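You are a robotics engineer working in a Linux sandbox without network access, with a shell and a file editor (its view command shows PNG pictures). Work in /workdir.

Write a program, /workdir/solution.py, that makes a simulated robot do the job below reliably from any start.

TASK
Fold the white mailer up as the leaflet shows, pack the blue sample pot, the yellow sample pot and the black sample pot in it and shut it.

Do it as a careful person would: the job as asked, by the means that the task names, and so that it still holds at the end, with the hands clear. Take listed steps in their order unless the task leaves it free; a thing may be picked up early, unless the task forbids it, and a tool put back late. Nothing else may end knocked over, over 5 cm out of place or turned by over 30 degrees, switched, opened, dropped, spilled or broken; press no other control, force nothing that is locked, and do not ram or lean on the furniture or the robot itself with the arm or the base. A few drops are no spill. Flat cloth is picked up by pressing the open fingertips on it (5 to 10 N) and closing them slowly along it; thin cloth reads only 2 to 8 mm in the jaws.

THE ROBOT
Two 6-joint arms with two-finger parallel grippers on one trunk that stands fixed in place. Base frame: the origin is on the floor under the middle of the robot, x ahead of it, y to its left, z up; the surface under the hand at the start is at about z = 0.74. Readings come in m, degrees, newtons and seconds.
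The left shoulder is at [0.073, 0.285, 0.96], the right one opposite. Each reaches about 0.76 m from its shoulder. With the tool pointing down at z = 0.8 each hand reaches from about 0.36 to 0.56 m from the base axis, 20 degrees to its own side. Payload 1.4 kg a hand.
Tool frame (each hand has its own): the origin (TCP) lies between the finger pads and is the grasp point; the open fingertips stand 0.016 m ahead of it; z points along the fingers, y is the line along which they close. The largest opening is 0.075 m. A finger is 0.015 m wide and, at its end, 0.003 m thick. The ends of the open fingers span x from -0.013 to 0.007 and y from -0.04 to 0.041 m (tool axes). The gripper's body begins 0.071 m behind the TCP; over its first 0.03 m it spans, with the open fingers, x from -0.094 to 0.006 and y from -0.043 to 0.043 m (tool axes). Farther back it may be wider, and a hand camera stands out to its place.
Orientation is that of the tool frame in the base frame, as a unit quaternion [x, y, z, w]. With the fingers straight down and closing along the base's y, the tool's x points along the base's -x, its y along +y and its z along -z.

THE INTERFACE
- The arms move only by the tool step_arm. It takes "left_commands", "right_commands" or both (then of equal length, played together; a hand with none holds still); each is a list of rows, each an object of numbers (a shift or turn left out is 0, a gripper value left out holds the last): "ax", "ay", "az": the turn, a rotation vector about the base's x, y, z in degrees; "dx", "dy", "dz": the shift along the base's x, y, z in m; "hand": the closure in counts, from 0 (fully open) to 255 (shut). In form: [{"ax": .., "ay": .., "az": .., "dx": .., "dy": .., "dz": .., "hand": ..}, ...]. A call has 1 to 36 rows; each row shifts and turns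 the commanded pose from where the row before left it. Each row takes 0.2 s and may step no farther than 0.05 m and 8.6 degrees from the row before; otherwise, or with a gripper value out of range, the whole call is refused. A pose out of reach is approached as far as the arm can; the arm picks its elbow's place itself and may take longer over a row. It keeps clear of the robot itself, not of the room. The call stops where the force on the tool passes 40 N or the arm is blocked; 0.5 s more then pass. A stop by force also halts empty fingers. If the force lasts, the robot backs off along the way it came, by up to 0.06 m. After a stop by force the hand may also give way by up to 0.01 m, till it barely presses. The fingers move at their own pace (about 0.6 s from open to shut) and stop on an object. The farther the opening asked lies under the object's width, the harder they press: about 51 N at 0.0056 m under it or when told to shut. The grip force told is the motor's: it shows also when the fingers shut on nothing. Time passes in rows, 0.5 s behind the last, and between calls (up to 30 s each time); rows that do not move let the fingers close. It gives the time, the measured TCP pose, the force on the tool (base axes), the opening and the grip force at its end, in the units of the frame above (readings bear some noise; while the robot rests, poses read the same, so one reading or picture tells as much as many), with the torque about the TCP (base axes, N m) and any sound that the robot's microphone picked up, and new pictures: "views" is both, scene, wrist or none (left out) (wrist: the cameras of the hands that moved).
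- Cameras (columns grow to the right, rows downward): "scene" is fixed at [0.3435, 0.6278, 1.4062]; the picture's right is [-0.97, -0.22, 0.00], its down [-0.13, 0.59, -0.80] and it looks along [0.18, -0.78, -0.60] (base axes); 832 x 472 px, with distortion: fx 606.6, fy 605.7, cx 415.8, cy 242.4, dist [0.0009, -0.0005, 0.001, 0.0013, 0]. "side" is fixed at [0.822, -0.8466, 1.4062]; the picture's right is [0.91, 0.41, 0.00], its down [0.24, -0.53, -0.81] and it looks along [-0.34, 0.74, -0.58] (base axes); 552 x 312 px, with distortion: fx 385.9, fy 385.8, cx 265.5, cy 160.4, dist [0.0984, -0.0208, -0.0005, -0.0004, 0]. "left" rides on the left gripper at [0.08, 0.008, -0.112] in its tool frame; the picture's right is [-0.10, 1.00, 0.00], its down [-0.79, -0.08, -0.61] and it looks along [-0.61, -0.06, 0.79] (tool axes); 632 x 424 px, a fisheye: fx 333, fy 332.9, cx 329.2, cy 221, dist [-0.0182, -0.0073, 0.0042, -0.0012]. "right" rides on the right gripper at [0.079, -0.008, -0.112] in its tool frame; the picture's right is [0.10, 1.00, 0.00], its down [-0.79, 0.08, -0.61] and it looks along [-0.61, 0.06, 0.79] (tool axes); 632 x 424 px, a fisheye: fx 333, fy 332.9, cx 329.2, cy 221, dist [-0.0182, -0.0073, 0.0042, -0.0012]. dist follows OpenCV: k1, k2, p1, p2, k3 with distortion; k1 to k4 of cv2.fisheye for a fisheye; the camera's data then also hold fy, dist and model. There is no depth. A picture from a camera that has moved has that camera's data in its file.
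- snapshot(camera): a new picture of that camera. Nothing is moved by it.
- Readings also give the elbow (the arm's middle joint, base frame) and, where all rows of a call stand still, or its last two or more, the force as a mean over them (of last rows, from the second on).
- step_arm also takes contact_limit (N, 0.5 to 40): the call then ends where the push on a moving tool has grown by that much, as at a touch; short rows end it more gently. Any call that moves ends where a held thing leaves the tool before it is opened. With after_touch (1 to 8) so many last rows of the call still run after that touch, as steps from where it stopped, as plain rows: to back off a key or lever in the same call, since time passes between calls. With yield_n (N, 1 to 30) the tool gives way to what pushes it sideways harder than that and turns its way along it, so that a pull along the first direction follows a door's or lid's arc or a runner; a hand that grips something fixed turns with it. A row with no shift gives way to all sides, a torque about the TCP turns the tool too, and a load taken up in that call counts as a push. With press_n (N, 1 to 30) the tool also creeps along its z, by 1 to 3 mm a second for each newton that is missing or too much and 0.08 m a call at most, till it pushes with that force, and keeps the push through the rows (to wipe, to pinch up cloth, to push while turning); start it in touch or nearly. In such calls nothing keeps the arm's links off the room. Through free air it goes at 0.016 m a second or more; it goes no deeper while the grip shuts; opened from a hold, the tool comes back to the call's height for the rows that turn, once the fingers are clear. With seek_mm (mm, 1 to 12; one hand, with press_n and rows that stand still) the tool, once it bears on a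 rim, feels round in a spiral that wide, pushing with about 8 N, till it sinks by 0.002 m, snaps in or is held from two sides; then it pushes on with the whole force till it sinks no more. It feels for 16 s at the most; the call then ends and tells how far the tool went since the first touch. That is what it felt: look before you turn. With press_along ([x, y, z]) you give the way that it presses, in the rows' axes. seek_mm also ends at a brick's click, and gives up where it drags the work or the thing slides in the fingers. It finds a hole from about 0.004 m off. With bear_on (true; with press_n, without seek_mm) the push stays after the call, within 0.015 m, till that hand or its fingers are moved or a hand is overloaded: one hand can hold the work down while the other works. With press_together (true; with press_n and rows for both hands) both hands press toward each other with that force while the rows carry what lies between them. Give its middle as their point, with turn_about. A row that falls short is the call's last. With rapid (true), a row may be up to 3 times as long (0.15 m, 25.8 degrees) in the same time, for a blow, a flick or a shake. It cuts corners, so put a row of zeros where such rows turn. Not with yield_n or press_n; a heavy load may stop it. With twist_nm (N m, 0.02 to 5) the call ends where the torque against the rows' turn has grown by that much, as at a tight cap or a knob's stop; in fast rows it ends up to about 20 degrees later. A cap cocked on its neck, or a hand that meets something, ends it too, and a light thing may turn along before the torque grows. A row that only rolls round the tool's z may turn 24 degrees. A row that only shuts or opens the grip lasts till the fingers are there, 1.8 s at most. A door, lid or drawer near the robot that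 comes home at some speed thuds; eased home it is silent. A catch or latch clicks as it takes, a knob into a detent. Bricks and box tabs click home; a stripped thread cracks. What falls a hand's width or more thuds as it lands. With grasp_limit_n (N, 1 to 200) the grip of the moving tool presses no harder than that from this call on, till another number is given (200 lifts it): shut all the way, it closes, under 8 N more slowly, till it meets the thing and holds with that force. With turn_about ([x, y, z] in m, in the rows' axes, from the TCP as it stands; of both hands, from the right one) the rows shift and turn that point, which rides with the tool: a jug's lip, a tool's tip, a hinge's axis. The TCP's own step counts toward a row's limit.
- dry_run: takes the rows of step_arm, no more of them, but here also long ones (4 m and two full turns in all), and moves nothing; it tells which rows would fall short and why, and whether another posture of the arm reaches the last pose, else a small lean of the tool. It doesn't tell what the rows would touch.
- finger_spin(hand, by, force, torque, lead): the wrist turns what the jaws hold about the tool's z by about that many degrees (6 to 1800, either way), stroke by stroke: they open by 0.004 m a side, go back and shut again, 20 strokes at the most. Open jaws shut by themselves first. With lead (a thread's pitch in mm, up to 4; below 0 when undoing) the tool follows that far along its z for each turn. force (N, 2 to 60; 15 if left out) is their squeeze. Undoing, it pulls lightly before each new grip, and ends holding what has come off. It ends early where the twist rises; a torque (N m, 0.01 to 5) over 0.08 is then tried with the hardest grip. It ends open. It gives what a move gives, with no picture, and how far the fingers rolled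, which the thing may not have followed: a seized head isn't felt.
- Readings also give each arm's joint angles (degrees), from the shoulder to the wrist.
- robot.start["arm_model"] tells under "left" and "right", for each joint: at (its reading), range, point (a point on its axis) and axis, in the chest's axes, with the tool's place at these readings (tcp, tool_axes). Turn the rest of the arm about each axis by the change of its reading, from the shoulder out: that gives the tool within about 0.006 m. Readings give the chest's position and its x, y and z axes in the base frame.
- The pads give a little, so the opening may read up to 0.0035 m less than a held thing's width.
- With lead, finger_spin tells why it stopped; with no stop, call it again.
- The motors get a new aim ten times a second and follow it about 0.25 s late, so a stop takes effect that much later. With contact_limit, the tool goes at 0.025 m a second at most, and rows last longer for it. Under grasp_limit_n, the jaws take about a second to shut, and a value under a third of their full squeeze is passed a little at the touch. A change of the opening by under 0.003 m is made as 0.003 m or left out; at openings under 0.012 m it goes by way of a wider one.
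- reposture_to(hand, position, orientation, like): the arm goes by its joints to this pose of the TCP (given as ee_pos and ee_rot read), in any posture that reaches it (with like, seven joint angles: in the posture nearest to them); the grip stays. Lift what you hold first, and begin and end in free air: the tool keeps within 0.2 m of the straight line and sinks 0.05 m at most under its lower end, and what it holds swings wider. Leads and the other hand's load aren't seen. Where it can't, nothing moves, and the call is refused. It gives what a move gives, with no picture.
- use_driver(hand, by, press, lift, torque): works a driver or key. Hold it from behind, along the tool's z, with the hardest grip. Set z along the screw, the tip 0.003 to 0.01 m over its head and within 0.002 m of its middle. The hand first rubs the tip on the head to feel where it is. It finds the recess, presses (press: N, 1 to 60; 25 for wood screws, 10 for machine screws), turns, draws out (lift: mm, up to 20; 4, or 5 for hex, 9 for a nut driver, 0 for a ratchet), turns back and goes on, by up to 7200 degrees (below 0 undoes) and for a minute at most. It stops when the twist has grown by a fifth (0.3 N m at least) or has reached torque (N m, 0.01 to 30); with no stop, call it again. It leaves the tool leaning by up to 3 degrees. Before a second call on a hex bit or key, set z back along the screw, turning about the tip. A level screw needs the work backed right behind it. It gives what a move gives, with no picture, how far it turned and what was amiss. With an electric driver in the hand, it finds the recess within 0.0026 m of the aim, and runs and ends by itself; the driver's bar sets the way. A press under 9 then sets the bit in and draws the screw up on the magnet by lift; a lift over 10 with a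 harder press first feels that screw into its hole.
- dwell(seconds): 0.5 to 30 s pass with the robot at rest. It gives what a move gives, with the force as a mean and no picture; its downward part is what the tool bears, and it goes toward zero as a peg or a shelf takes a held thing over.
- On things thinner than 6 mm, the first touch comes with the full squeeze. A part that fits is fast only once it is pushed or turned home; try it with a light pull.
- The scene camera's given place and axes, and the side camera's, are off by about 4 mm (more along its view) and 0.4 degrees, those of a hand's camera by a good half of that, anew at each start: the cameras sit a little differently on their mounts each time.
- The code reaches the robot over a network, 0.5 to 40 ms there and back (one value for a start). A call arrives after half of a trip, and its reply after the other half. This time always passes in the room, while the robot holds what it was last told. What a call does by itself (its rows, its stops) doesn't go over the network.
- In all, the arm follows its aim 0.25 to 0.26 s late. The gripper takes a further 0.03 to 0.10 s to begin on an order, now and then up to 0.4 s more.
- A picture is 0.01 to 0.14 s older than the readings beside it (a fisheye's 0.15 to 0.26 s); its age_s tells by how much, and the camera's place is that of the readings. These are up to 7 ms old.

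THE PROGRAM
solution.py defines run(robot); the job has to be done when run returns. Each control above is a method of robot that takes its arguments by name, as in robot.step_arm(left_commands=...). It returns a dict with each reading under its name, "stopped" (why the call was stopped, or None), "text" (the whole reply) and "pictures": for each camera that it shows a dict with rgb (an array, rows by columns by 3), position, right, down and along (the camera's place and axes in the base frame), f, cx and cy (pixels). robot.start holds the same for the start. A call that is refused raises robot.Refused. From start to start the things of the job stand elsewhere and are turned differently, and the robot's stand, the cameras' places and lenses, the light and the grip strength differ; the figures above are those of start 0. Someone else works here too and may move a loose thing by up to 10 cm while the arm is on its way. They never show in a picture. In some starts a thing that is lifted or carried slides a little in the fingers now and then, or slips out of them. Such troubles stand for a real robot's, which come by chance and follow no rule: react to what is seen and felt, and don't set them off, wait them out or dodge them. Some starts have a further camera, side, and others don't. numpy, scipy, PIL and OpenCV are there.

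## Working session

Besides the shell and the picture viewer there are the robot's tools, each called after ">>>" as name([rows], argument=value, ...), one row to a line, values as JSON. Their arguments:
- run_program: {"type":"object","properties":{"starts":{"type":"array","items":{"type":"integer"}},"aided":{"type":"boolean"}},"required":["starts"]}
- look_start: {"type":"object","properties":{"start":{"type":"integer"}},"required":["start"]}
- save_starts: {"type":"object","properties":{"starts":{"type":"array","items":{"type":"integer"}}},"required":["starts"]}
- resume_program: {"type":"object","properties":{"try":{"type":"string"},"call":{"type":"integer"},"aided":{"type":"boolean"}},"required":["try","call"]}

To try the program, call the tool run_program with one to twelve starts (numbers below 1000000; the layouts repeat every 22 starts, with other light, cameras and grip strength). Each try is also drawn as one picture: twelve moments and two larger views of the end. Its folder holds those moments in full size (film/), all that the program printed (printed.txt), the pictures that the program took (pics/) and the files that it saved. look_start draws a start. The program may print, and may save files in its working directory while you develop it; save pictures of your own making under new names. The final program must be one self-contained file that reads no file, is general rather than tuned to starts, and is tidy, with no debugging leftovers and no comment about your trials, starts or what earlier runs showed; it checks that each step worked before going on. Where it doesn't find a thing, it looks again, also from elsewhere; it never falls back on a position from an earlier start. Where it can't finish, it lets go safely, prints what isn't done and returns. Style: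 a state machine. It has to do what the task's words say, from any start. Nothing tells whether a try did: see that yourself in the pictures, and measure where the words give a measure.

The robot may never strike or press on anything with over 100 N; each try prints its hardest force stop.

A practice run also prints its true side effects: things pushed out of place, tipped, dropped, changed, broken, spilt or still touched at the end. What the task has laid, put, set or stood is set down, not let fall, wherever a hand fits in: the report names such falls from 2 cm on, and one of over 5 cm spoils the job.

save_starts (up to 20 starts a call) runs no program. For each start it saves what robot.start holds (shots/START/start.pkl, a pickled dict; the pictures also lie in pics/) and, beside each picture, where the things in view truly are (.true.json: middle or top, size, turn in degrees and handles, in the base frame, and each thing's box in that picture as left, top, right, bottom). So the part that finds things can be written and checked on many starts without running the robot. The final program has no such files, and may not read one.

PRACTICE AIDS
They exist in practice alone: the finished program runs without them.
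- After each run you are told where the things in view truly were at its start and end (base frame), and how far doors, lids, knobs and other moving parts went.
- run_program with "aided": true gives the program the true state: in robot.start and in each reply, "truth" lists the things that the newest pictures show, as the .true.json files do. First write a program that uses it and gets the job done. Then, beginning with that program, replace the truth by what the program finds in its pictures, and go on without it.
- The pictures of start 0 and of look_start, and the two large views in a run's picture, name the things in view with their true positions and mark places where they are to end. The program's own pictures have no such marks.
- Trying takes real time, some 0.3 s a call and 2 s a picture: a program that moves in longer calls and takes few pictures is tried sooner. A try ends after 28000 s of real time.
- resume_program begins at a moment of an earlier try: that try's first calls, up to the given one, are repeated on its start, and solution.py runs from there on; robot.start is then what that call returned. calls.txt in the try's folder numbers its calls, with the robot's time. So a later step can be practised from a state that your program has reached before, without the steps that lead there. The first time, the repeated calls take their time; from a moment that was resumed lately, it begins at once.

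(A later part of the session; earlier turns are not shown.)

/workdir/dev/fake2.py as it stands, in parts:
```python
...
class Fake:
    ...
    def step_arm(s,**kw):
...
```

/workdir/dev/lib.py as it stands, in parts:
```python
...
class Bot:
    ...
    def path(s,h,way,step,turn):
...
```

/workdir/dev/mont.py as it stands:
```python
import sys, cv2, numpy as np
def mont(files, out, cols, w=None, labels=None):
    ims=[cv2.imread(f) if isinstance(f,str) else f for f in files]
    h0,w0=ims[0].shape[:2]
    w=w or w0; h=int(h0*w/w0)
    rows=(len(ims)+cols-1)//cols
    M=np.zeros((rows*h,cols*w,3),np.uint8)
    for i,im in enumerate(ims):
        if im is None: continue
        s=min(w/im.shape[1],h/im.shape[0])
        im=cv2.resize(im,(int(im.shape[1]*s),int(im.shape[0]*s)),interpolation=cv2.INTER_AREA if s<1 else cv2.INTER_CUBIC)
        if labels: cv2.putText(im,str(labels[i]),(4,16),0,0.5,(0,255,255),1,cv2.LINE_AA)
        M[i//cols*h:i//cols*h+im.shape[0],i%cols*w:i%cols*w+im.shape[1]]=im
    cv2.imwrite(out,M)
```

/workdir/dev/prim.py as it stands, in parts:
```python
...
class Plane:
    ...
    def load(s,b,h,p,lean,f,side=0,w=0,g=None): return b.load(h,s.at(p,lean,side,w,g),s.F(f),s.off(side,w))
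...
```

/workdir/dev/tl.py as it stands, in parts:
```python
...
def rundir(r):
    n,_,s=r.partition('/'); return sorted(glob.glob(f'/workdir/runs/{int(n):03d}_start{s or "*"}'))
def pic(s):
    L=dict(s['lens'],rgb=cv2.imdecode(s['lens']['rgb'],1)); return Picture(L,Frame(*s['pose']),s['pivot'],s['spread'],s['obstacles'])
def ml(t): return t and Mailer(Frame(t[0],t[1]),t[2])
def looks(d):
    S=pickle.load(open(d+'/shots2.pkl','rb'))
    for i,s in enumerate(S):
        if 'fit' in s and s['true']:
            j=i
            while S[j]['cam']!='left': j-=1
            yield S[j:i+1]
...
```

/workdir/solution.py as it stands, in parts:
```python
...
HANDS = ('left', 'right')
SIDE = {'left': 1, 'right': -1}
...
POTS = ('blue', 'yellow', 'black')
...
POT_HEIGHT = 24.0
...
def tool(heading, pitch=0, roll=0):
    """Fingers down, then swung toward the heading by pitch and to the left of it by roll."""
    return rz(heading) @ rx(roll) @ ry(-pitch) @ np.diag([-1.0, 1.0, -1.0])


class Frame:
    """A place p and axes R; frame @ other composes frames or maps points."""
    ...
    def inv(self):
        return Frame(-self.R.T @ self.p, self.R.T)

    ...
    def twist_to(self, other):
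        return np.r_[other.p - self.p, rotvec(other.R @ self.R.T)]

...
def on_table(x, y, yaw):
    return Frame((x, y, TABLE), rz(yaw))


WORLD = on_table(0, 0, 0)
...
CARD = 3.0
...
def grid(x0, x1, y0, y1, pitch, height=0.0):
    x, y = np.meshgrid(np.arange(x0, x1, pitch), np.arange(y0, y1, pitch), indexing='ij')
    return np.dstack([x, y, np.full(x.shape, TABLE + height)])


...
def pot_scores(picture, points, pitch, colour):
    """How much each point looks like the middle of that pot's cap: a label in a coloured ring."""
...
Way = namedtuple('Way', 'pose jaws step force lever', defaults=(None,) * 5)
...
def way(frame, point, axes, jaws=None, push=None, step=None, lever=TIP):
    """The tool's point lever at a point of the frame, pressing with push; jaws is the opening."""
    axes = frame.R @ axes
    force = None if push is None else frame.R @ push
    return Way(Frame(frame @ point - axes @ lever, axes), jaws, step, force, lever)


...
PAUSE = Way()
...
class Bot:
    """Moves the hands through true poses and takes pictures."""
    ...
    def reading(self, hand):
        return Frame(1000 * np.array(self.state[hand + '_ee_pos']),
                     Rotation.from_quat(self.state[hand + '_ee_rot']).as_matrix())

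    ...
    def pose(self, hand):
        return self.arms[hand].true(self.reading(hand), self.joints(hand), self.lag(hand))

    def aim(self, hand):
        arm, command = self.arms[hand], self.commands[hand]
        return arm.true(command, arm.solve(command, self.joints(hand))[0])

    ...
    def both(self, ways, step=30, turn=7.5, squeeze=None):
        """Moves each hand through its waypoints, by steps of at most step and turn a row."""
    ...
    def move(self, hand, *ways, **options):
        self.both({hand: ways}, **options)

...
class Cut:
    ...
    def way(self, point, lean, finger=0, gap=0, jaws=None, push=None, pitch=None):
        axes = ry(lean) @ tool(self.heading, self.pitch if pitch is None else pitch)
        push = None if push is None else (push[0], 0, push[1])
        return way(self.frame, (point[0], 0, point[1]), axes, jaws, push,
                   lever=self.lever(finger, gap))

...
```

View /workdir/dev/m1.png

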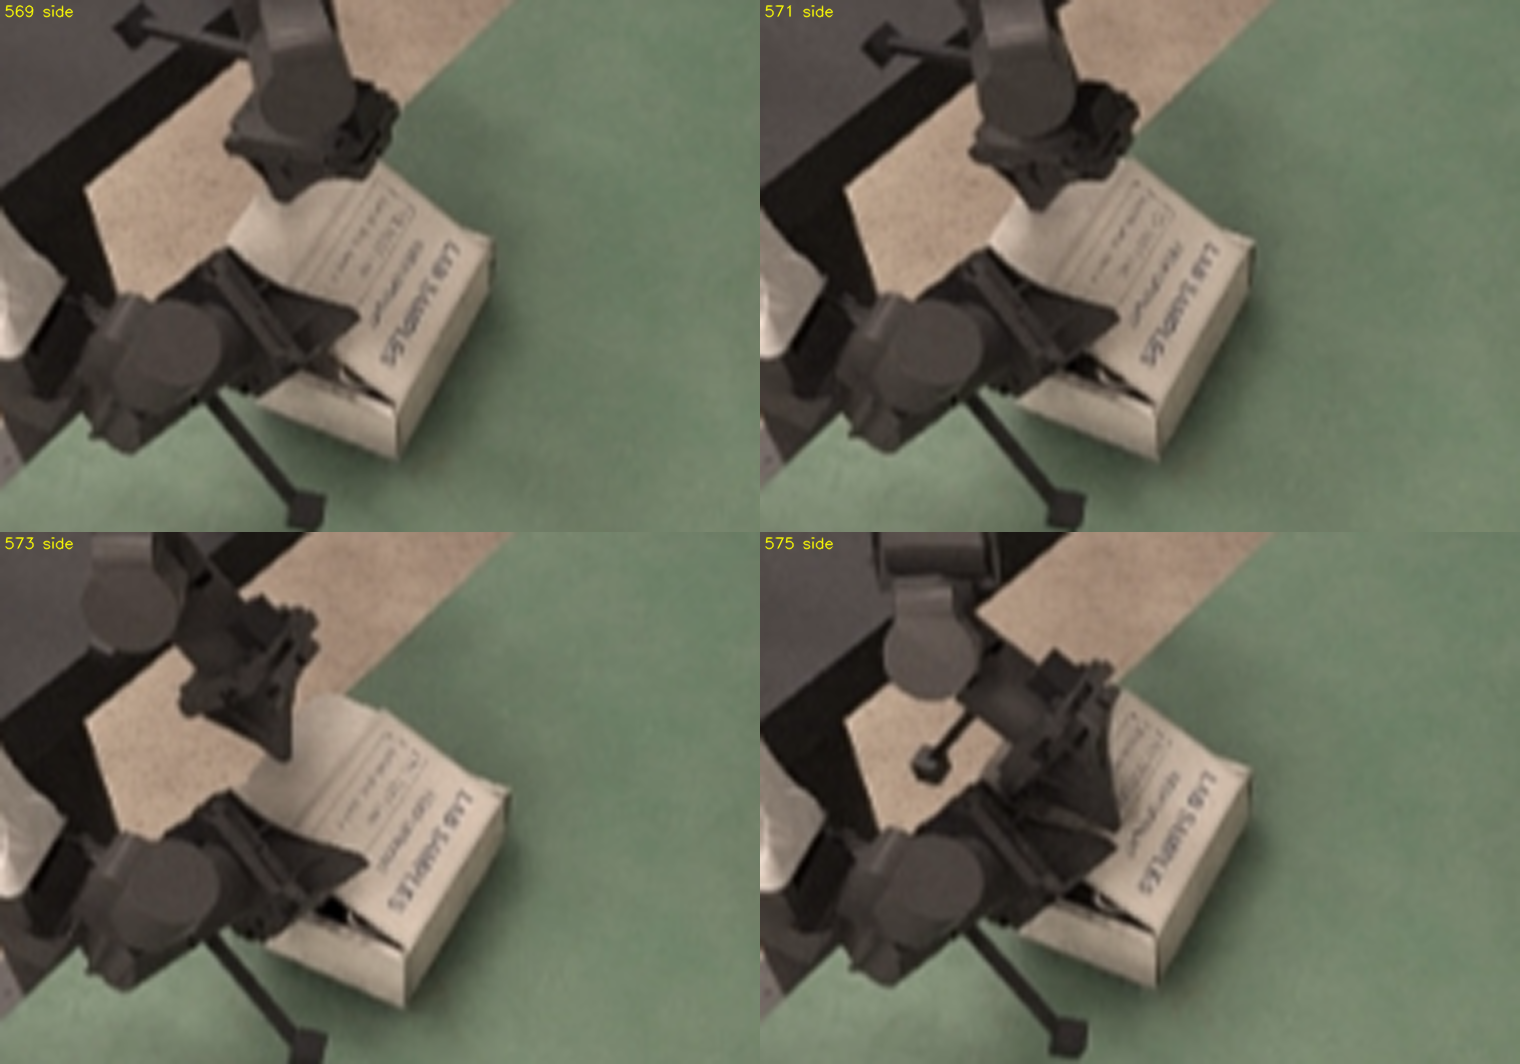

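```bash
cd /workdir; cat > dev/t3.py <<'E'
import sys; sys.path.insert(0,'/workdir/dev')
from tl import *
for d in rundir('81/4'):
  for G in looks(d):
    if G[-1]['state'] in('pack_pots','fold_wings'):
        m=ml(G[-1]['fit']); P=[pic(x) for x in G]; pts=on_table(*m.pose.p[:2],m.pose.yaw)@(grid(-90,90,-110,110,1.5,POT_HEIGHT+CARD)-WORLD.p)
        loc=m.pose.inv()@pts; ok=(abs(loc[...,0])<45)&(abs(loc[...,1])<70)
        print(G[-1]['n'],*[f'{c}:'+str(np.array([100*(pot_scores(p,pts,1.5,c)*ok).max() for p in P])) for c in POTS])
for d in rundir('81/6')+rundir('81/9'):
    S=pickle.load(open(d+'/shots2.pkl','rb')); pts=grid(150,850,-650,650,2.5,POT_HEIGHT)
    for s in S:
        if 71<s['n']<83 and s['state']=='clear_pots':
            p=pic(s); o=[]
            for c in POTS:
                if c+' sample pot' in s['pots']:
                    sc=pot_scores(p,pts,2.5,c); near=np.linalg.norm(pts[...,:2]-np.array(s['pots'][c+' sample pot'][:2])*1000,axis=-1)<25; o.append(f'{c} {sc[near].max():.2f} false {sc[~near].max():.2f}')
            print(s['n'],s['cam'],o)
E
python3 dev/t3.py
cp solution.py /tmp/sol_keep.py
cat > /tmp/probe.py <<'E'
def run(robot):
    b=Bot(robot)
    def show(t):
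        print(t,*[f'{h[0]} e{np.round(b.commands[h].twist_to(b.reading(h))*[1,1,1,57,57,57],1)} F{b.state[h+"_ft_force"]}' for h in HANDS],b.state['time_s'],b.state['stopped'])
    b.both({h:[way(WORLD,(380,300*SIDE[h],100),tool(0,15),0)] for h in HANDS}); show('up')
    b.move('left',way(WORLD,(380,420,100),tool(0,15)),way(WORLD,(380,420,10),tool(0,15)),way(WORLD,(380,420,0),tool(0,15),push=(0,0,-12),step=6)); show('press')
    rows=[dict(dx=-.04)]*8+[dict(dx=.04)]*3
    r=robot.dry_run(right_commands=rows); print(r.keys(),r['text'])
    r=robot.dry_run(right_commands=[dict(dx=.01)]); print(r['text'])
    r=robot.step_arm(right_commands=[dict(dx=.04)]*6+[dict(dx=-.04)]*6); b.state=r; print(r['text'][:600]); show('short')
    c=b.commands['right']
    for k in range(2):
        try:
            b.state=robot.reposture_to(hand='right',position=(c.p/1000).tolist(),orientation=Rotation.from_matrix(c.R).as_quat().tolist(),like=list(b.state['right_joint angles'])); print(b.state['text'][:300]); show('repost')
        except robot.Refused as e: print('refused',e)
    for d in (20,-20,20,-20):
        b.move('right',Way(Frame((0,0,d))@b.aim('right')),PAUSE); show('z')
    b.state=robot.step_arm(right_commands=[dict(dz=.003),dict(dz=-.006),dict(dz=.003)],contact_limit=.5); print(b.state['text'][:300]); show('limit')
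    b.move('left',way(WORLD,(380,420,100),tool(0,15))); show('end')
E
cat src/p1*.py src/p2*.py src/p3*.py /tmp/probe.py > solution.py
```

```text
382 blue:[0. 0. 0.] yellow:[0. 0. 0.] black:[2.9 1.4 7.9]
406 blue:[77.4 65.5 42.9] yellow:[0. 0. 0.] black:[ 4.8  3.5 17.1]
430 blue:[82.9 65.7 50.3] yellow:[53.  91.5 52.1] black:[ 5.8  5.3 16.7]
454 blue:[83.3 66.2 52.8] yellow:[58.2 91.6 52.2] black:[19.  43.6 33.9]
472 blue:[89.2 40.2 60.2] yellow:[76.4 42.1 60.7] black:[18.9 18.1 24.5]
498 blue:[51.8 64.2 52.5] yellow:[48.4 86.5 58.8] black:[12.7 17.4 17.8]
522 blue:[80.4 65.6 31.5] yellow:[64.7 91.8  0. ] black:[18.4 21.  13.8]
526 blue:[80.8 64.7 31. ] yellow:[66.7 90.3  0. ] black:[19.2 22.3 13.8]
561 blue:[75.9  0.  70.3] yellow:[62.8  0.  19.4] black:[15.6  0.  20.6]
72 left ['blue 0.00 false 0.00', 'yellow 0.00 false 0.00', 'black 0.00 false 0.07']
73 right ['blue 0.00 false 0.00', 'yellow 0.94 false 0.06', 'black 0.00 false 0.08']
74 scene ['blue 0.92 false 0.06', 'yellow 0.34 false 0.10', 'black 0.21 false 0.21']
76 left ['blue 0.00 false 0.00', 'yellow 0.04 false 0.04', 'black 0.00 false 0.03']
77 right ['blue 0.00 false 0.00', 'yellow 0.44 false 0.05', 'black 0.00 false 0.01']
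78 scene ['blue 0.93 false 0.06', 'yellow 0.01 false 0.01', 'black 0.24 false 0.21']
80 left ['blue 0.00 false 0.00', 'yellow 0.00 false 0.00', 'black 0.00 false 0.05']
81 right ['blue 0.00 false 0.00', 'yellow 0.36 false 0.06', 'black 0.00 false 0.18']
82 scene ['blue 0.92 false 0.06', 'yellow 0.34 false 0.10', 'black 0.22 false 0.22']
72 left ['blue 0.00 false 0.00', 'yellow 0.00 false 0.02', 'black 0.00 false 0.07']
73 right ['blue 0.00 false 0.00', 'yellow 0.72 false 0.10', 'black 0.53 false 0.11']
74 scene ['blue 0.47 false 0.07', 'yellow 0.06 false 0.07', 'black 0.00 false 0.20']
76 left ['blue 0.98 false 0.07', 'yellow 0.00 false 0.00', 'black 0.00 false 0.09']
```

>>> run_program(starts=[4], aided=true)

```text
start 4: the program ran to its end; ended at 17 s after 13 calls; force stops 0; side effects: none; picture: runs/084_start4/film.png
truly, at the start (base frame, m): white mailer middle [0.427, -0.021, 0.741], turned -105.0 degrees; blue sample pot middle [0.575, 0.373, 0.752], turned 164.0 degrees; white mailer inside top [0.431, -0.022, 0.743], turned -105.0 degrees; yellow sample pot middle [0.455, -0.353, 0.752], turned 140.0 degrees; black sample pot middle [0.515, -0.263, 0.752], turned 137.0 degrees; white mailer right inner wall middle [0.377, -0.209, 0.741], turned to 0.0 degrees (shut 90.0, open 0.0); white mailer right wall top middle [0.386, -0.176, 0.741], turned to 0.0 degrees (shut 90.0, open 0.0); white mailer left front ear middle [0.369, 0.116, 0.741], turned to -0.0 degrees (shut 90.0, open 0.0); white mailer right outer wall middle [0.395, -0.142, 0.741], turned to 0.0 degrees (shut 90.0, open 0.0); white mailer right front ear middle [0.308, -0.111, 0.741], turned to -0.0 degrees (shut 90.0, open 0.0); white mailer front wall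 middle [0.338, 0.003, 0.741], turned to 0.0 degrees (shut 90.0, open 0.0); white mailer right back ear middle [0.486, -0.158, 0.741], turned to 0.0 degrees (shut 90.0, open 0.0); white mailer left outer wall middle [0.459, 0.1, 0.741], turned to 0.0 degrees (shut 90.0, open 0.0); white mailer left wall top middle [0.468, 0.133, 0.741], turned to 0.0 degrees (shut 90.0, open 0.0); white mailer left inner wall middle [0.477, 0.166, 0.741], turned to 0.0 degrees (shut 90.0, open 0.0); white mailer back wall middle [0.517, -0.045, 0.741], turned to -0.0 degrees (shut 90.0, open 0.0)
truly, at the end (base frame, m): white mailer middle [0.427, -0.021, 0.741], turned -105.0 degrees; blue sample pot middle [0.575, 0.373, 0.752], turned 164.0 degrees; white mailer inside top [0.431, -0.022, 0.743], turned -105.0 degrees; yellow sample pot middle [0.455, -0.353, 0.752], turned 140.0 degrees; black sample pot middle [0.515, -0.263, 0.752], turned 137.0 degrees; white mailer right inner wall middle [0.377, -0.209, 0.741], turned to 0.0 degrees (shut 90.0, open 0.0); white mailer right wall top middle [0.386, -0.176, 0.741], turned to 0.0 degrees (shut 90.0, open 0.0); white mailer right outer wall middle [0.395, -0.142, 0.741], turned to 0.0 degrees (shut 90.0, open 0.0); white mailer right back ear middle [0.486, -0.158, 0.741], turned to 0.0 degrees (shut 90.0, open 0.0); white mailer right front ear middle [0.308, -0.111, 0.741], turned to -0.0 degrees (shut 90.0, open 0.0); white mailer right lid wing middle [0.579, -0.171, 0.741], turned to 0.0 degrees (shut 90.0, open 0.0); white mailer left inner wall middle [0.477, 0.166, 0.741], turned to 0.0 degrees (shut 90.0, open 0.0); white mailer back wall middle [0.517, -0.045, 0.741], turned to -0.0 degrees (shut 90.0, open 0.0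); white mailer front wall middle [0.338, 0.003, 0.741], turned to 0.0 degrees (shut 90.0, open 0.0); white mailer left wall top middle [0.468, 0.133, 0.741], turned to 0.0 degrees (shut 90.0, open 0.0); white mailer left front ear middle [0.369, 0.116, 0.741], turned to -0.0 degrees (shut 90.0, open 0.0)
truly, parts that move: white mailer right inner wall turns from 90 (shut) to 0 (open) degrees: 0 at the start, 0 to 0 on the way, 0 at the end; white mailer right wall top turns from 90 (shut) to 0 (open) degrees: 0 at the start, 0 to 0 on the way, 0 at the end; white mailer left front ear turns from 90 (shut) to 0 (open) degrees: -0 at the start, -0 to -0 on the way, -0 at the end; white mailer right outer wall turns from 90 (shut) to 0 (open) degrees: 0 at the start, 0 to 0 on the way, 0 at the end; white mailer right front ear turns from 90 (shut) to 0 (open) degrees: -0 at the start, -0 to -0 on the way, -0 at the end; white mailer front wall turns from 90 (shut) to 0 (open) degrees: 0 at the start, 0 to 0 on the way, 0 at the end; white mailer right back ear turns from 90 (shut) to 0 (open) degrees: 0 at the start, 0 to 0 on the way, 0 at the end; white mailer left outer wall turns from 90 (shut) to 0 (open) degrees: 0 at the start, 0 to 0 on the way, 0 at the end
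354, 1.1891]
right_ee_pos: [0.6013, -0.3012, 0.8594]
right_ee_rot: [0.002, 0.99, -0.002, 0.144]
right_ft_force: [-8.0, 0.4, 0.8]
right_torque: [-0.01, -0.07, -0.03]
right_gripper_width: 0.0
right_finger_force: 38.0
right_joint angles: [-0.1, 71.0, 0.0, 19.9, 72.7, 90.2, 0.1]
right_elbow: [0.3301, -0.3, 1.04
short l e[19.4  6.4 22.2  1.3 -3.7  0.1] F[-1.7, -1.0, 17.1] r e[ 2.271e+02 -1.200e+00  3.400e+00 -2.000e-01 -1.500e+00 -3.000e-01] F[-8.0, 0.4, 0.8] 7.7 None
time_s: 9.7
left_ee_pos: [0.3654, 0.416, 0.7558]
left_ee_rot: [-0.002, 0.994, -0.007, 0.112]
left_ft_force: [-1.8, -0.3, 17.1]
left_torque: [-0.02, 0.14, -0.03]
left_gripper_width: 0.0
left_finger_force: 38.5
left_joint angles: [-20.9, 29.8, 0.0, 122.6, 15.9, 84.6, -20.1]
left_elbow: [0.201, 0.354, 
repost l e[19.5  6.4 22.2  1.3 -3.7  0.1] F[-1.8, -0.3, 17.1] r e[-0.5  0.1 -0.3 -0.2  0.7 -0.1] F[5.7, -0.3, 0.5] 9.7 None
time_s: 10.4
left_ee_pos: [0.3653, 0.416, 0.7558]
left_ee_rot: [-0.002, 0.994, -0.007, 0.112]
left_ft_force: [-2.5, -0.3, 17.4]
left_torque: [0.06, 0.05, 0.01]
left_gripper_width: 0.0
left_finger_force: 38.5
left_joint angles: [-20.9, 29.8, 0.0, 122.6, 15.9, 84.6, -20.1]
left_elbow: [0.201, 0.354, 1
repost l e[19.4  6.4 22.2  1.3 -3.7  0.1] F[-2.5, -0.3, 17.4] r e[ 0.1 -0.3 -0.  -0.2  0.7 -0.1] F[3.5, 0.1, 1.4] 10.4 None
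z l e[19.5  6.4 22.2  1.3 -3.7  0.1] F[-2.6, -1.7, 16.1] r e[-1.5  0.2 -4.2 -0.2  0.4 -0.1] F[0.4, 1.1, -0.9] 11.3 None
z l e[19.5  6.4 22.2  1.3 -3.7  0.1] F[-0.7, -1.6, 16.3] r e[-0.4 -0.7  1.9 -0.2 -0.4 -0.1] F[1.5, 0.6, 0.1] 12.3 None
z l e[19.5  6.4 22.2  1.3 -3.7  0.1] F[-1.5, -0.4, 15.9] r e[-3.  -0.8 -4.4 -0.2  0.3 -0.1] F[-0.4, 0.3, -1.7] 13.2 None
z l e[19.4  6.4 22.2  1.3 -3.7  0.1] F[-1.4, -0.4, 15.9] r e[-0.3 -1.1  0.8 -0.2 -0.5 -0.1] F[0.7, 0.3, -0.6] 14.2 None
time_s: 15.0
left_ee_pos: [0.3659, 0.4155, 0.7575]
left_ee_rot: [-0.002, 0.994, -0.008, 0.111]
left_ft_force: [0.7, 0.1, 0.1]
left_torque: [0.0, 0.06, 0.05]
left_gripper_width: 0.0
left_finger_force: 38.0
left_joint angles: [-20.8, 29.6, 0.0, 122.3, 16.5, 84.6, -20.1]
left_elbow: [0.1999, 0.353, 1.1
limit l e[20.   5.9 23.9  1.1 -3.6  0.1] F[0.7, 0.1, 0.1] r e[-1.5 -1.1  0.5 -0.2 -0.1 -0.1] F[-0.2, -0.3, -0.7] 15.0 stopped in row 2 (right hand): the force on the tool changed by as much as was asked; the commanded pose now lies on the row's line, as far along as the tool got
end l e[18.8  4.7 18.9  1.  -3.2 -0.1] F[1.8, 0.3, -3.5] r e[-1.5 -1.2  0.5 -0.2 -0.1 -0.1] F[-0.5, 0.1, -0.3] 16.6 None
```

```bash
cd /workdir; cat $(ls -d runs/* | tail -1)/printed.txt | cut -c1-700
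```

```text
up l e[-0.2 -2.2  1.1  0.2  0.1 -0.1] F[4.3, -1.0, 0.6] r e[ 1.6  0.  -0.5 -0.1  0.2 -0.2] F[0.8, 0.0, 0.0] 2.2 None
press l e[19.4  6.4 22.2  1.3 -3.6  0.1] F[-2.4, -1.8, 16.5] r e[ 1.5 -0.2 -0.6 -0.1  0.2 -0.4] F[0.2, 0.6, 1.3] 5.8 None
dict_keys(['stopped', 'text', 'right hand would fall short', 'truth', 'pictures']) right hand would fall short: row 3, 4, 5, 6, 7, 8 (row 3: the arm would meet the robot's body; short by 0.004 m and 0.0 degrees; no clear posture reaches the last pose from here; it does with the tool turned by [29.0, 0.0, 8.0] degrees about the base axes)
every row is in reach
time_s: 7.7
left_ee_pos: [0.3653, 0.416, 0.7558]
left_ee_rot: [-0.002, 0.994, -0.007, 0.112]
left_ft_force: [-1.7, -1.0, 17.1]
left_torque: [0.1, 0.09, 0.02]
left_gripper_width: 0.0
left_finger_force: 38.3
left_joint angles: [-20.9, 29.8, 0.0, 122.6, 15.9, 84.7, -20.1]
left_elbow: [0.201, 0.354, 1.1891]
right_ee_pos: [0.6013, -0.3012, 0.8594]
right_ee_rot: [0.002, 0.99, -0.002, 0.144]
right_ft_force: [-8.0, 0.4, 0.8]
right_torque: [-0.01, -0.07, -0.03]
right_gripper_width: 0.0
right_finger_force: 38.0
right_joint angles: [-0.1, 71.0, 0.0, 19.9, 72.7, 90.2, 0.1]
right_elbow: [0.3301, -0.3, 1.04
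short l e[19.4  6.4 22.2  1.3 -3.7  0.1] F[-1.7, -1.0, 17.1] r e[ 2.271e+02 -1.200e+00  3.400e+00 -2.000e-01 -1.500e+00 -3.000e-01] F[-8.0, 0.4, 0.8] 7.7 None
time_s: 9.7
left_ee_pos: [0.3654, 0.416, 0.7558]
left_ee_rot: [-0.002, 0.994, -0.007, 0.112]
left_ft_force: [-1.8, -0.3, 17.1]
left_torque: [-0.02, 0.14, -0.03]
left_gripper_width: 0.0
left_finger_force: 38.5
left_joint angles: [-20.9, 29.8, 0.0, 122.6, 15.9, 84.6, -20.1]
left_elbow: [0.201, 0.354, 
repost l e[19.5  6.4 22.2  1.3 -3.7  0.1] F[-1.8, -0.3, 17.1] r e[-0.5  0.1 -0.3 -0.2  0.7 -0.1] F[5.7, -0.3, 0.5] 9.7 None
time_s: 10.4
left_ee_pos: [0.3653, 0.416, 0.7558]
left_ee_rot: [-0.002, 0.994, -0.007, 0.112]
left_ft_force: [-2.5, -0.3, 17.4]
left_torque: [0.06, 0.05, 0.01]
left_gripper_width: 0.0
left_finger_force: 38.5
left_joint angles: [-20.9, 29.8, 0.0, 122.6, 15.9, 84.6, -20.1]
left_elbow: [0.201, 0.354, 1
repost l e[19.4  6.4 22.2  1.3 -3.7  0.1] F[-2.5, -0.3, 17.4] r e[ 0.1 -0.3 -0.  -0.2  0.7 -0.1] F[3.5, 0.1, 1.4] 10.4 None
z l e[19.5  6.4 22.2  1.3 -3.7  0.1] F[-2.6, -1.7, 16.1] r e[-1.5  0.2 -4.2 -0.2  0.4 -0.1] F[0.4, 1.1, -0.9] 11.3 None
z l e[19.5  6.4 22.2  1.3 -3.7  0.1] F[-0.7, -1.6, 16.3] r e[-0.4 -0.7  1.9 -0.2 -0.4 -0.1] F[1.5, 0.6, 0.1] 12.3 None
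z l e[19.5  6.4 22.2  1.3 -3.7  0.1] F[-1.5, -0.4, 15.9] r e[-3.  -0.8 -4.4 -0.2  0.3 -0.1] F[-0.4, 0.3, -1.7] 13.2 None
z l e[19.4  6.4 22.2  1.3 -3.7  0.1] F[-1.4, -0.4, 15.9] r e[-0.3 -1.1  0.8 -0.2 -0.5 -0.1] F[0.7, 0.3, -0.6] 14.2 None
time_s: 15.0
left_ee_pos: [0.3659, 0.4155, 0.7575]
left_ee_rot: [-0.002, 0.994, -0.008, 0.111]
left_ft_force: [0.7, 0.1, 0.1]
left_torque: [0.0, 0.06, 0.05]
left_gripper_width: 0.0
left_finger_force: 38.0
left_joint angles: [-20.8, 29.6, 0.0, 122.3, 16.5, 84.6, -20.1]
left_elbow: [0.1999, 0.353, 1.1
limit l e[20.   5.9 23.9  1.1 -3.6  0.1] F[0.7, 0.1, 0.1] r e[-1.5 -1.1  0.5 -0.2 -0.1 -0.1] F[-0.2, -0.3, -0.7] 15.0 stopped in row 2 (right hand): the force on the tool changed by as much as was asked; the commanded pose now lies on the row's line, as far along as the tool got
end l e[18.8  4.7 18.9  1.  -3.2 -0.1] F[1.8, 0.3, -3.5] r e[-1.5 -1.2  0.5 -0.2 -0.1 -0.1] F[-0.5, 0.1, -0.3] 16.6 None
```

```bash
cd /workdir; wc -l src/*.py; cat src/p1_geometry.py
```

```text
  248 src/p1_geometry.py
  265 src/p2_vision.py
  247 src/p3_robot.py
  861 src/p4_job.py
 1621 total
"""Folds a flat mailer, packs three sample pots in it and shuts it.

Lengths are in mm, angles in degrees and forces in N. The mailer's frame lies in the middle of
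its base, with x toward the lid, y to the left and z up from the table.
"""
import re
from collections import Counter, namedtuple

import cv2
import numpy as np
from scipy.linalg import block_diag
from scipy.ndimage import gaussian_filter, map_coordinates
from scipy.spatial.transform import Rotation

HANDS = ('left', 'right')
SIDE = {'left': 1, 'right': -1}
OTHER = {'left': 'right', 'right': 'left'}
POTS = ('blue', 'yellow', 'black')
TABLE = 740.0
TIP = np.array([-1.5, 0.0, 17.0])  # the fingertips, in the tool's frame
OPEN = 75.0
POT_HEIGHT = 24.0


class Stuck(Exception):
    """The job can't go on."""


# ---------------------------------------------------------------- geometry

def rot(vector):
    """The matrix of a rotation vector in radians."""
    return cv2.Rodrigues(np.asarray(vector, float))[0]


def rotvec(matrix):
    return Rotation.from_matrix(matrix).as_rotvec()


def rx(angle):
    return rot([np.radians(angle), 0, 0])


def ry(angle):
    return rot([0, np.radians(angle), 0])


def rz(angle):
    return rot([0, 0, np.radians(angle)])


def polar(angle, radius=1.0):
    return radius * np.array([np.cos(np.radians(angle)), np.sin(np.radians(angle))])


def wrap(angle):
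    return (angle + 180) % 360 - 180


def unit(vectors):
    return vectors / (np.linalg.norm(vectors, axis=-1, keepdims=True) + 1e-12)


def tool(heading, pitch=0, roll=0):
    """Fingers down, then swung toward the heading by pitch and to the left of it by roll."""
    return rz(heading) @ rx(roll) @ ry(-pitch) @ np.diag([-1.0, 1.0, -1.0])


class Frame:
    """A place p and axes R; frame @ other composes frames or maps points."""

    def __init__(self, p=(0, 0, 0), R=np.eye(3)):
        self.p = np.array(p, float)
        self.R = R

    def __matmul__(self, other):
        if isinstance(other, Frame):
            return Frame(self @ other.p, self.R @ other.R)
        return np.asarray(other, float) @ self.R.T + self.p

    def inv(self):
        return Frame(-self.R.T @ self.p, self.R.T)

    @property
    def yaw(self):
        return np.degrees(np.arctan2(-self.R[0, 1], self.R[1, 1]))

    def nudged(self, twist, pivot=None):
        """Shifted by twist[:3] and turned by twist[3:] (radians) about the pivot."""
        pivot = self.p if pivot is None else pivot
        turn = rot(twist[3:])
        return Frame(pivot + twist[:3] + turn @ (self.p - pivot), turn @ self.R)

    def twist_to(self, other):
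        return np.r_[other.p - self.p, rotvec(other.R @ self.R.T)]

    def toward(self, other, share, pivot=(0, 0, 0)):
        """Part of the way to another frame, with the local point pivot going straight."""
        start = self @ pivot
        twist = np.r_[other @ pivot - start, rotvec(other.R @ self.R.T)]
        return self.nudged(share * twist, start)


def on_table(x, y, yaw):
    return Frame((x, y, TABLE), rz(yaw))


WORLD = on_table(0, 0, 0)


# ---------------------------------------------------------------- the mailer

Panel = namedtuple('Panel', 'parent pivot axis outline normals')
# Along outlines: how wide the card's cut side looks, and whether the face is turned from the light.
Edges = namedtuple('Edges', 'points normals tangents cuts shaded panels')
CARD = 3.0


def make_panels():
    """The flat blank: each panel with its hinge and its counter-clockwise outline."""
    panels = {}

    def add(name, parent, pivot, axis, outline):
        outline = cv2.convexHull(np.array(outline, np.float32))[:, 0].astype(float)
        normals = unit(np.roll(outline, -1, 0) - outline) @ [[0, -1], [1, 0]]
        panels[name] = Panel(parent, np.r_[pivot, CARD / 2], np.r_[axis, 0.0], outline, normals)

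    def mirrored(points, sx, sy):
        return [(sx * x, sy * y) for x, y in points]

    def rectangle(x0, x1, y0, y1):
        return [(x0, y0), (x1, y0), (x1, y1), (x0, y1)]

    tuck = [(244, 76.7), (280, 76.7), (289, 75), (296, 70), (300, 63), (300.7, 56)]
    ear = [(64.8, 90), (122.6, 90), (120.4, 122), (107.7, 146), (68.5, 146), (64.8, 142)]
    wing = [(127, 82), (237.5, 82), (218.7, 134.6), (178, 134.6), (150, 117), (140, 108),
            (134, 100), (129, 90)]
    inner = [(-59.2, 163.1), (59.2, 163.1), (56.3, 223), (-56.3, 223)]
    add('base', None, (0, 0), (0, 0), rectangle(-61.5, 61.5, -93.2, 93.2))
    add('front wall', 'base', (-61.5, 0), (0, 1), rectangle(-124.3, -61.5, -90, 90))
    add('back wall', 'base', (61.5, 0), (0, -1), rectangle(61.5, 124.5, -90, 90))
    add('lid', 'back wall', (124.5, 0), (0, -1), rectangle(124.5, 244, -82, 82))
    add('tuck flap', 'lid', (244, 0), (0, -1), tuck + mirrored(tuck, 1, -1))
    for side, m in SIDE.items():
        add(side + ' front ear', 'front wall', (0, 90 * m), (m, 0), mirrored(ear, -1, m))
        add(side + ' back ear', 'back wall', (0, 90 * m), (m, 0), mirrored(ear, 1, m))
        add(side + ' wing', 'lid', (0, 82 * m), (m, 0), mirrored(wing, 1, m))
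        add(side + ' outer wall', 'base', (0, 93.2 * m), (m, 0),
            rectangle(-63, 63, 93.2 * m, 156.2 * m))
        add(side + ' wall top', side + ' outer wall', (0, 156.2 * m), (m, 0),
            rectangle(-59.2, 59.2, 156.2 * m, 163.1 * m))
        add(side + ' inner wall', side + ' wall top', (0, 163.1 * m), (m, 0),
            mirrored(inner, 1, m))
    return panels


PANELS = make_panels()
HINGES = list(PANELS)[1:]
OUTLINE = np.vstack([np.c_[p.outline, np.zeros(len(p.outline))] for p in PANELS.values()])


def within(panel, points, margin=0.0):
    """Which points of the flat blank lie on the panel, grown by the margin."""
    reach = (panel.outline * panel.normals).sum(1) + margin
    return (points[..., :2] @ panel.normals.T <= reach).all(-1)


def chain(name):
    """The hinges between a panel and the base."""
    return [] if name == 'base' else [name] + chain(PANELS[name].parent)


def outline_samples(name, spacing=5.0):
    """Points round a panel, their outward normals, and the panel across each (or '')."""
    panel = PANELS[name]
    points, normals = [], []
    for a, b, normal in zip(panel.outline, np.roll(panel.outline, -1, 0), panel.normals):
        count = int(np.linalg.norm(b - a) / spacing)
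        for i in range(count):
            points.append(np.r_[a + (b - a) * (i + 0.5) / count, CARD / 2])
            normals.append(np.r_[normal, 0])
    points, normals = np.array(points), np.array(normals)
    across = np.full(len(points), '', object)
    for other in PANELS:
        if other != name:
            across[within(PANELS[other], points + 0.5 * normals)] = other
    return points, normals, across


SAMPLES = {name: outline_samples(name) for name in PANELS}
CARRIES = np.array([[hinge in chain(name) for hinge in HINGES] for name in PANELS])


class Mailer:
    """Where the mailer's base lies and how far each hinge is folded."""

    def __init__(self, pose, angles=None):
        self.pose = pose
        self.angles = dict.fromkeys(HINGES, 0.0) | (angles or {})

    def changed(self, pose=None, angles=None):
        return Mailer(pose or self.pose, self.angles | (angles or {}))

    def frames(self):
        """For each panel, the map from the flat blank to the room."""
        frames = {'base': self.pose}
        for name in HINGES:
            panel = PANELS[name]
            turn = rot(panel.axis * np.radians(self.angles[name]))
            frames[name] = frames[panel.parent] @ Frame(panel.pivot - turn @ panel.pivot, turn)
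        return frames

    def hides(self, points, eye):
        """Which points the card hides from the eye."""
        hidden = np.zeros(len(points), bool)
        distance = np.linalg.norm(points - eye, axis=1)
        for name, frame in self.frames().items():
            inverse = frame.inv()
            a, b = inverse @ points, inverse @ eye
            share = (CARD / 2 - a[:, 2]) / (b[2] - a[:, 2] + 1e-9)
            crosses = (share * distance > 4) & (share < 1) & (abs(a[:, 2] - CARD / 2) > 1.6)
            hidden |= crosses & within(PANELS[name], a + share[:, None] * (b - a), 1.5)
        return hidden

    def edges(self, eye, below='base'):
        """The outlines that an eye sees, of a panel and those that hang on it."""
        frames = self.frames()
        facing = {name: unit(eye - frame @ SAMPLES[name][0].mean(0)) @ frame.R[:, 2]
                  for name, frame in frames.items()}
        parts = []
        for number, (name, frame) in enumerate(frames.items()):
            if below not in chain(name) + ['base']:
                continue
            points, normals, across = SAMPLES[name]
            rim = np.isin(across, [other for other in PANELS if facing[other] * facing[name] < 0])
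            keep = ((across == '') | rim) & (abs(facing[name]) > 0.12)
            face = np.sign(facing[name]) * frame.R[:, 2]
            normals = normals @ frame.R.T
            tangents = np.cross(frame.R[:, 2], normals)
            out = unit(np.cross(tangents, eye - frame @ points))
            out *= np.sign((out * normals).sum(1))[:, None]
            points = frame @ points + np.where(rim[:, None], out, face) * CARD / 2
            cuts = ~rim * np.maximum(-CARD * out @ face, 0)
            flags = np.tile([face[2] < 0.8, number], (len(points), 1))
            parts.append(np.c_[points, out, tangents, cuts, flags][keep])
        parts = np.vstack(parts)
        parts = parts[~self.hides(parts[:, :3], eye)]
        return Edges(*np.split(parts[:, :9], 3, 1), parts[:, 9], *parts[:, 10:].T.astype(int))
```

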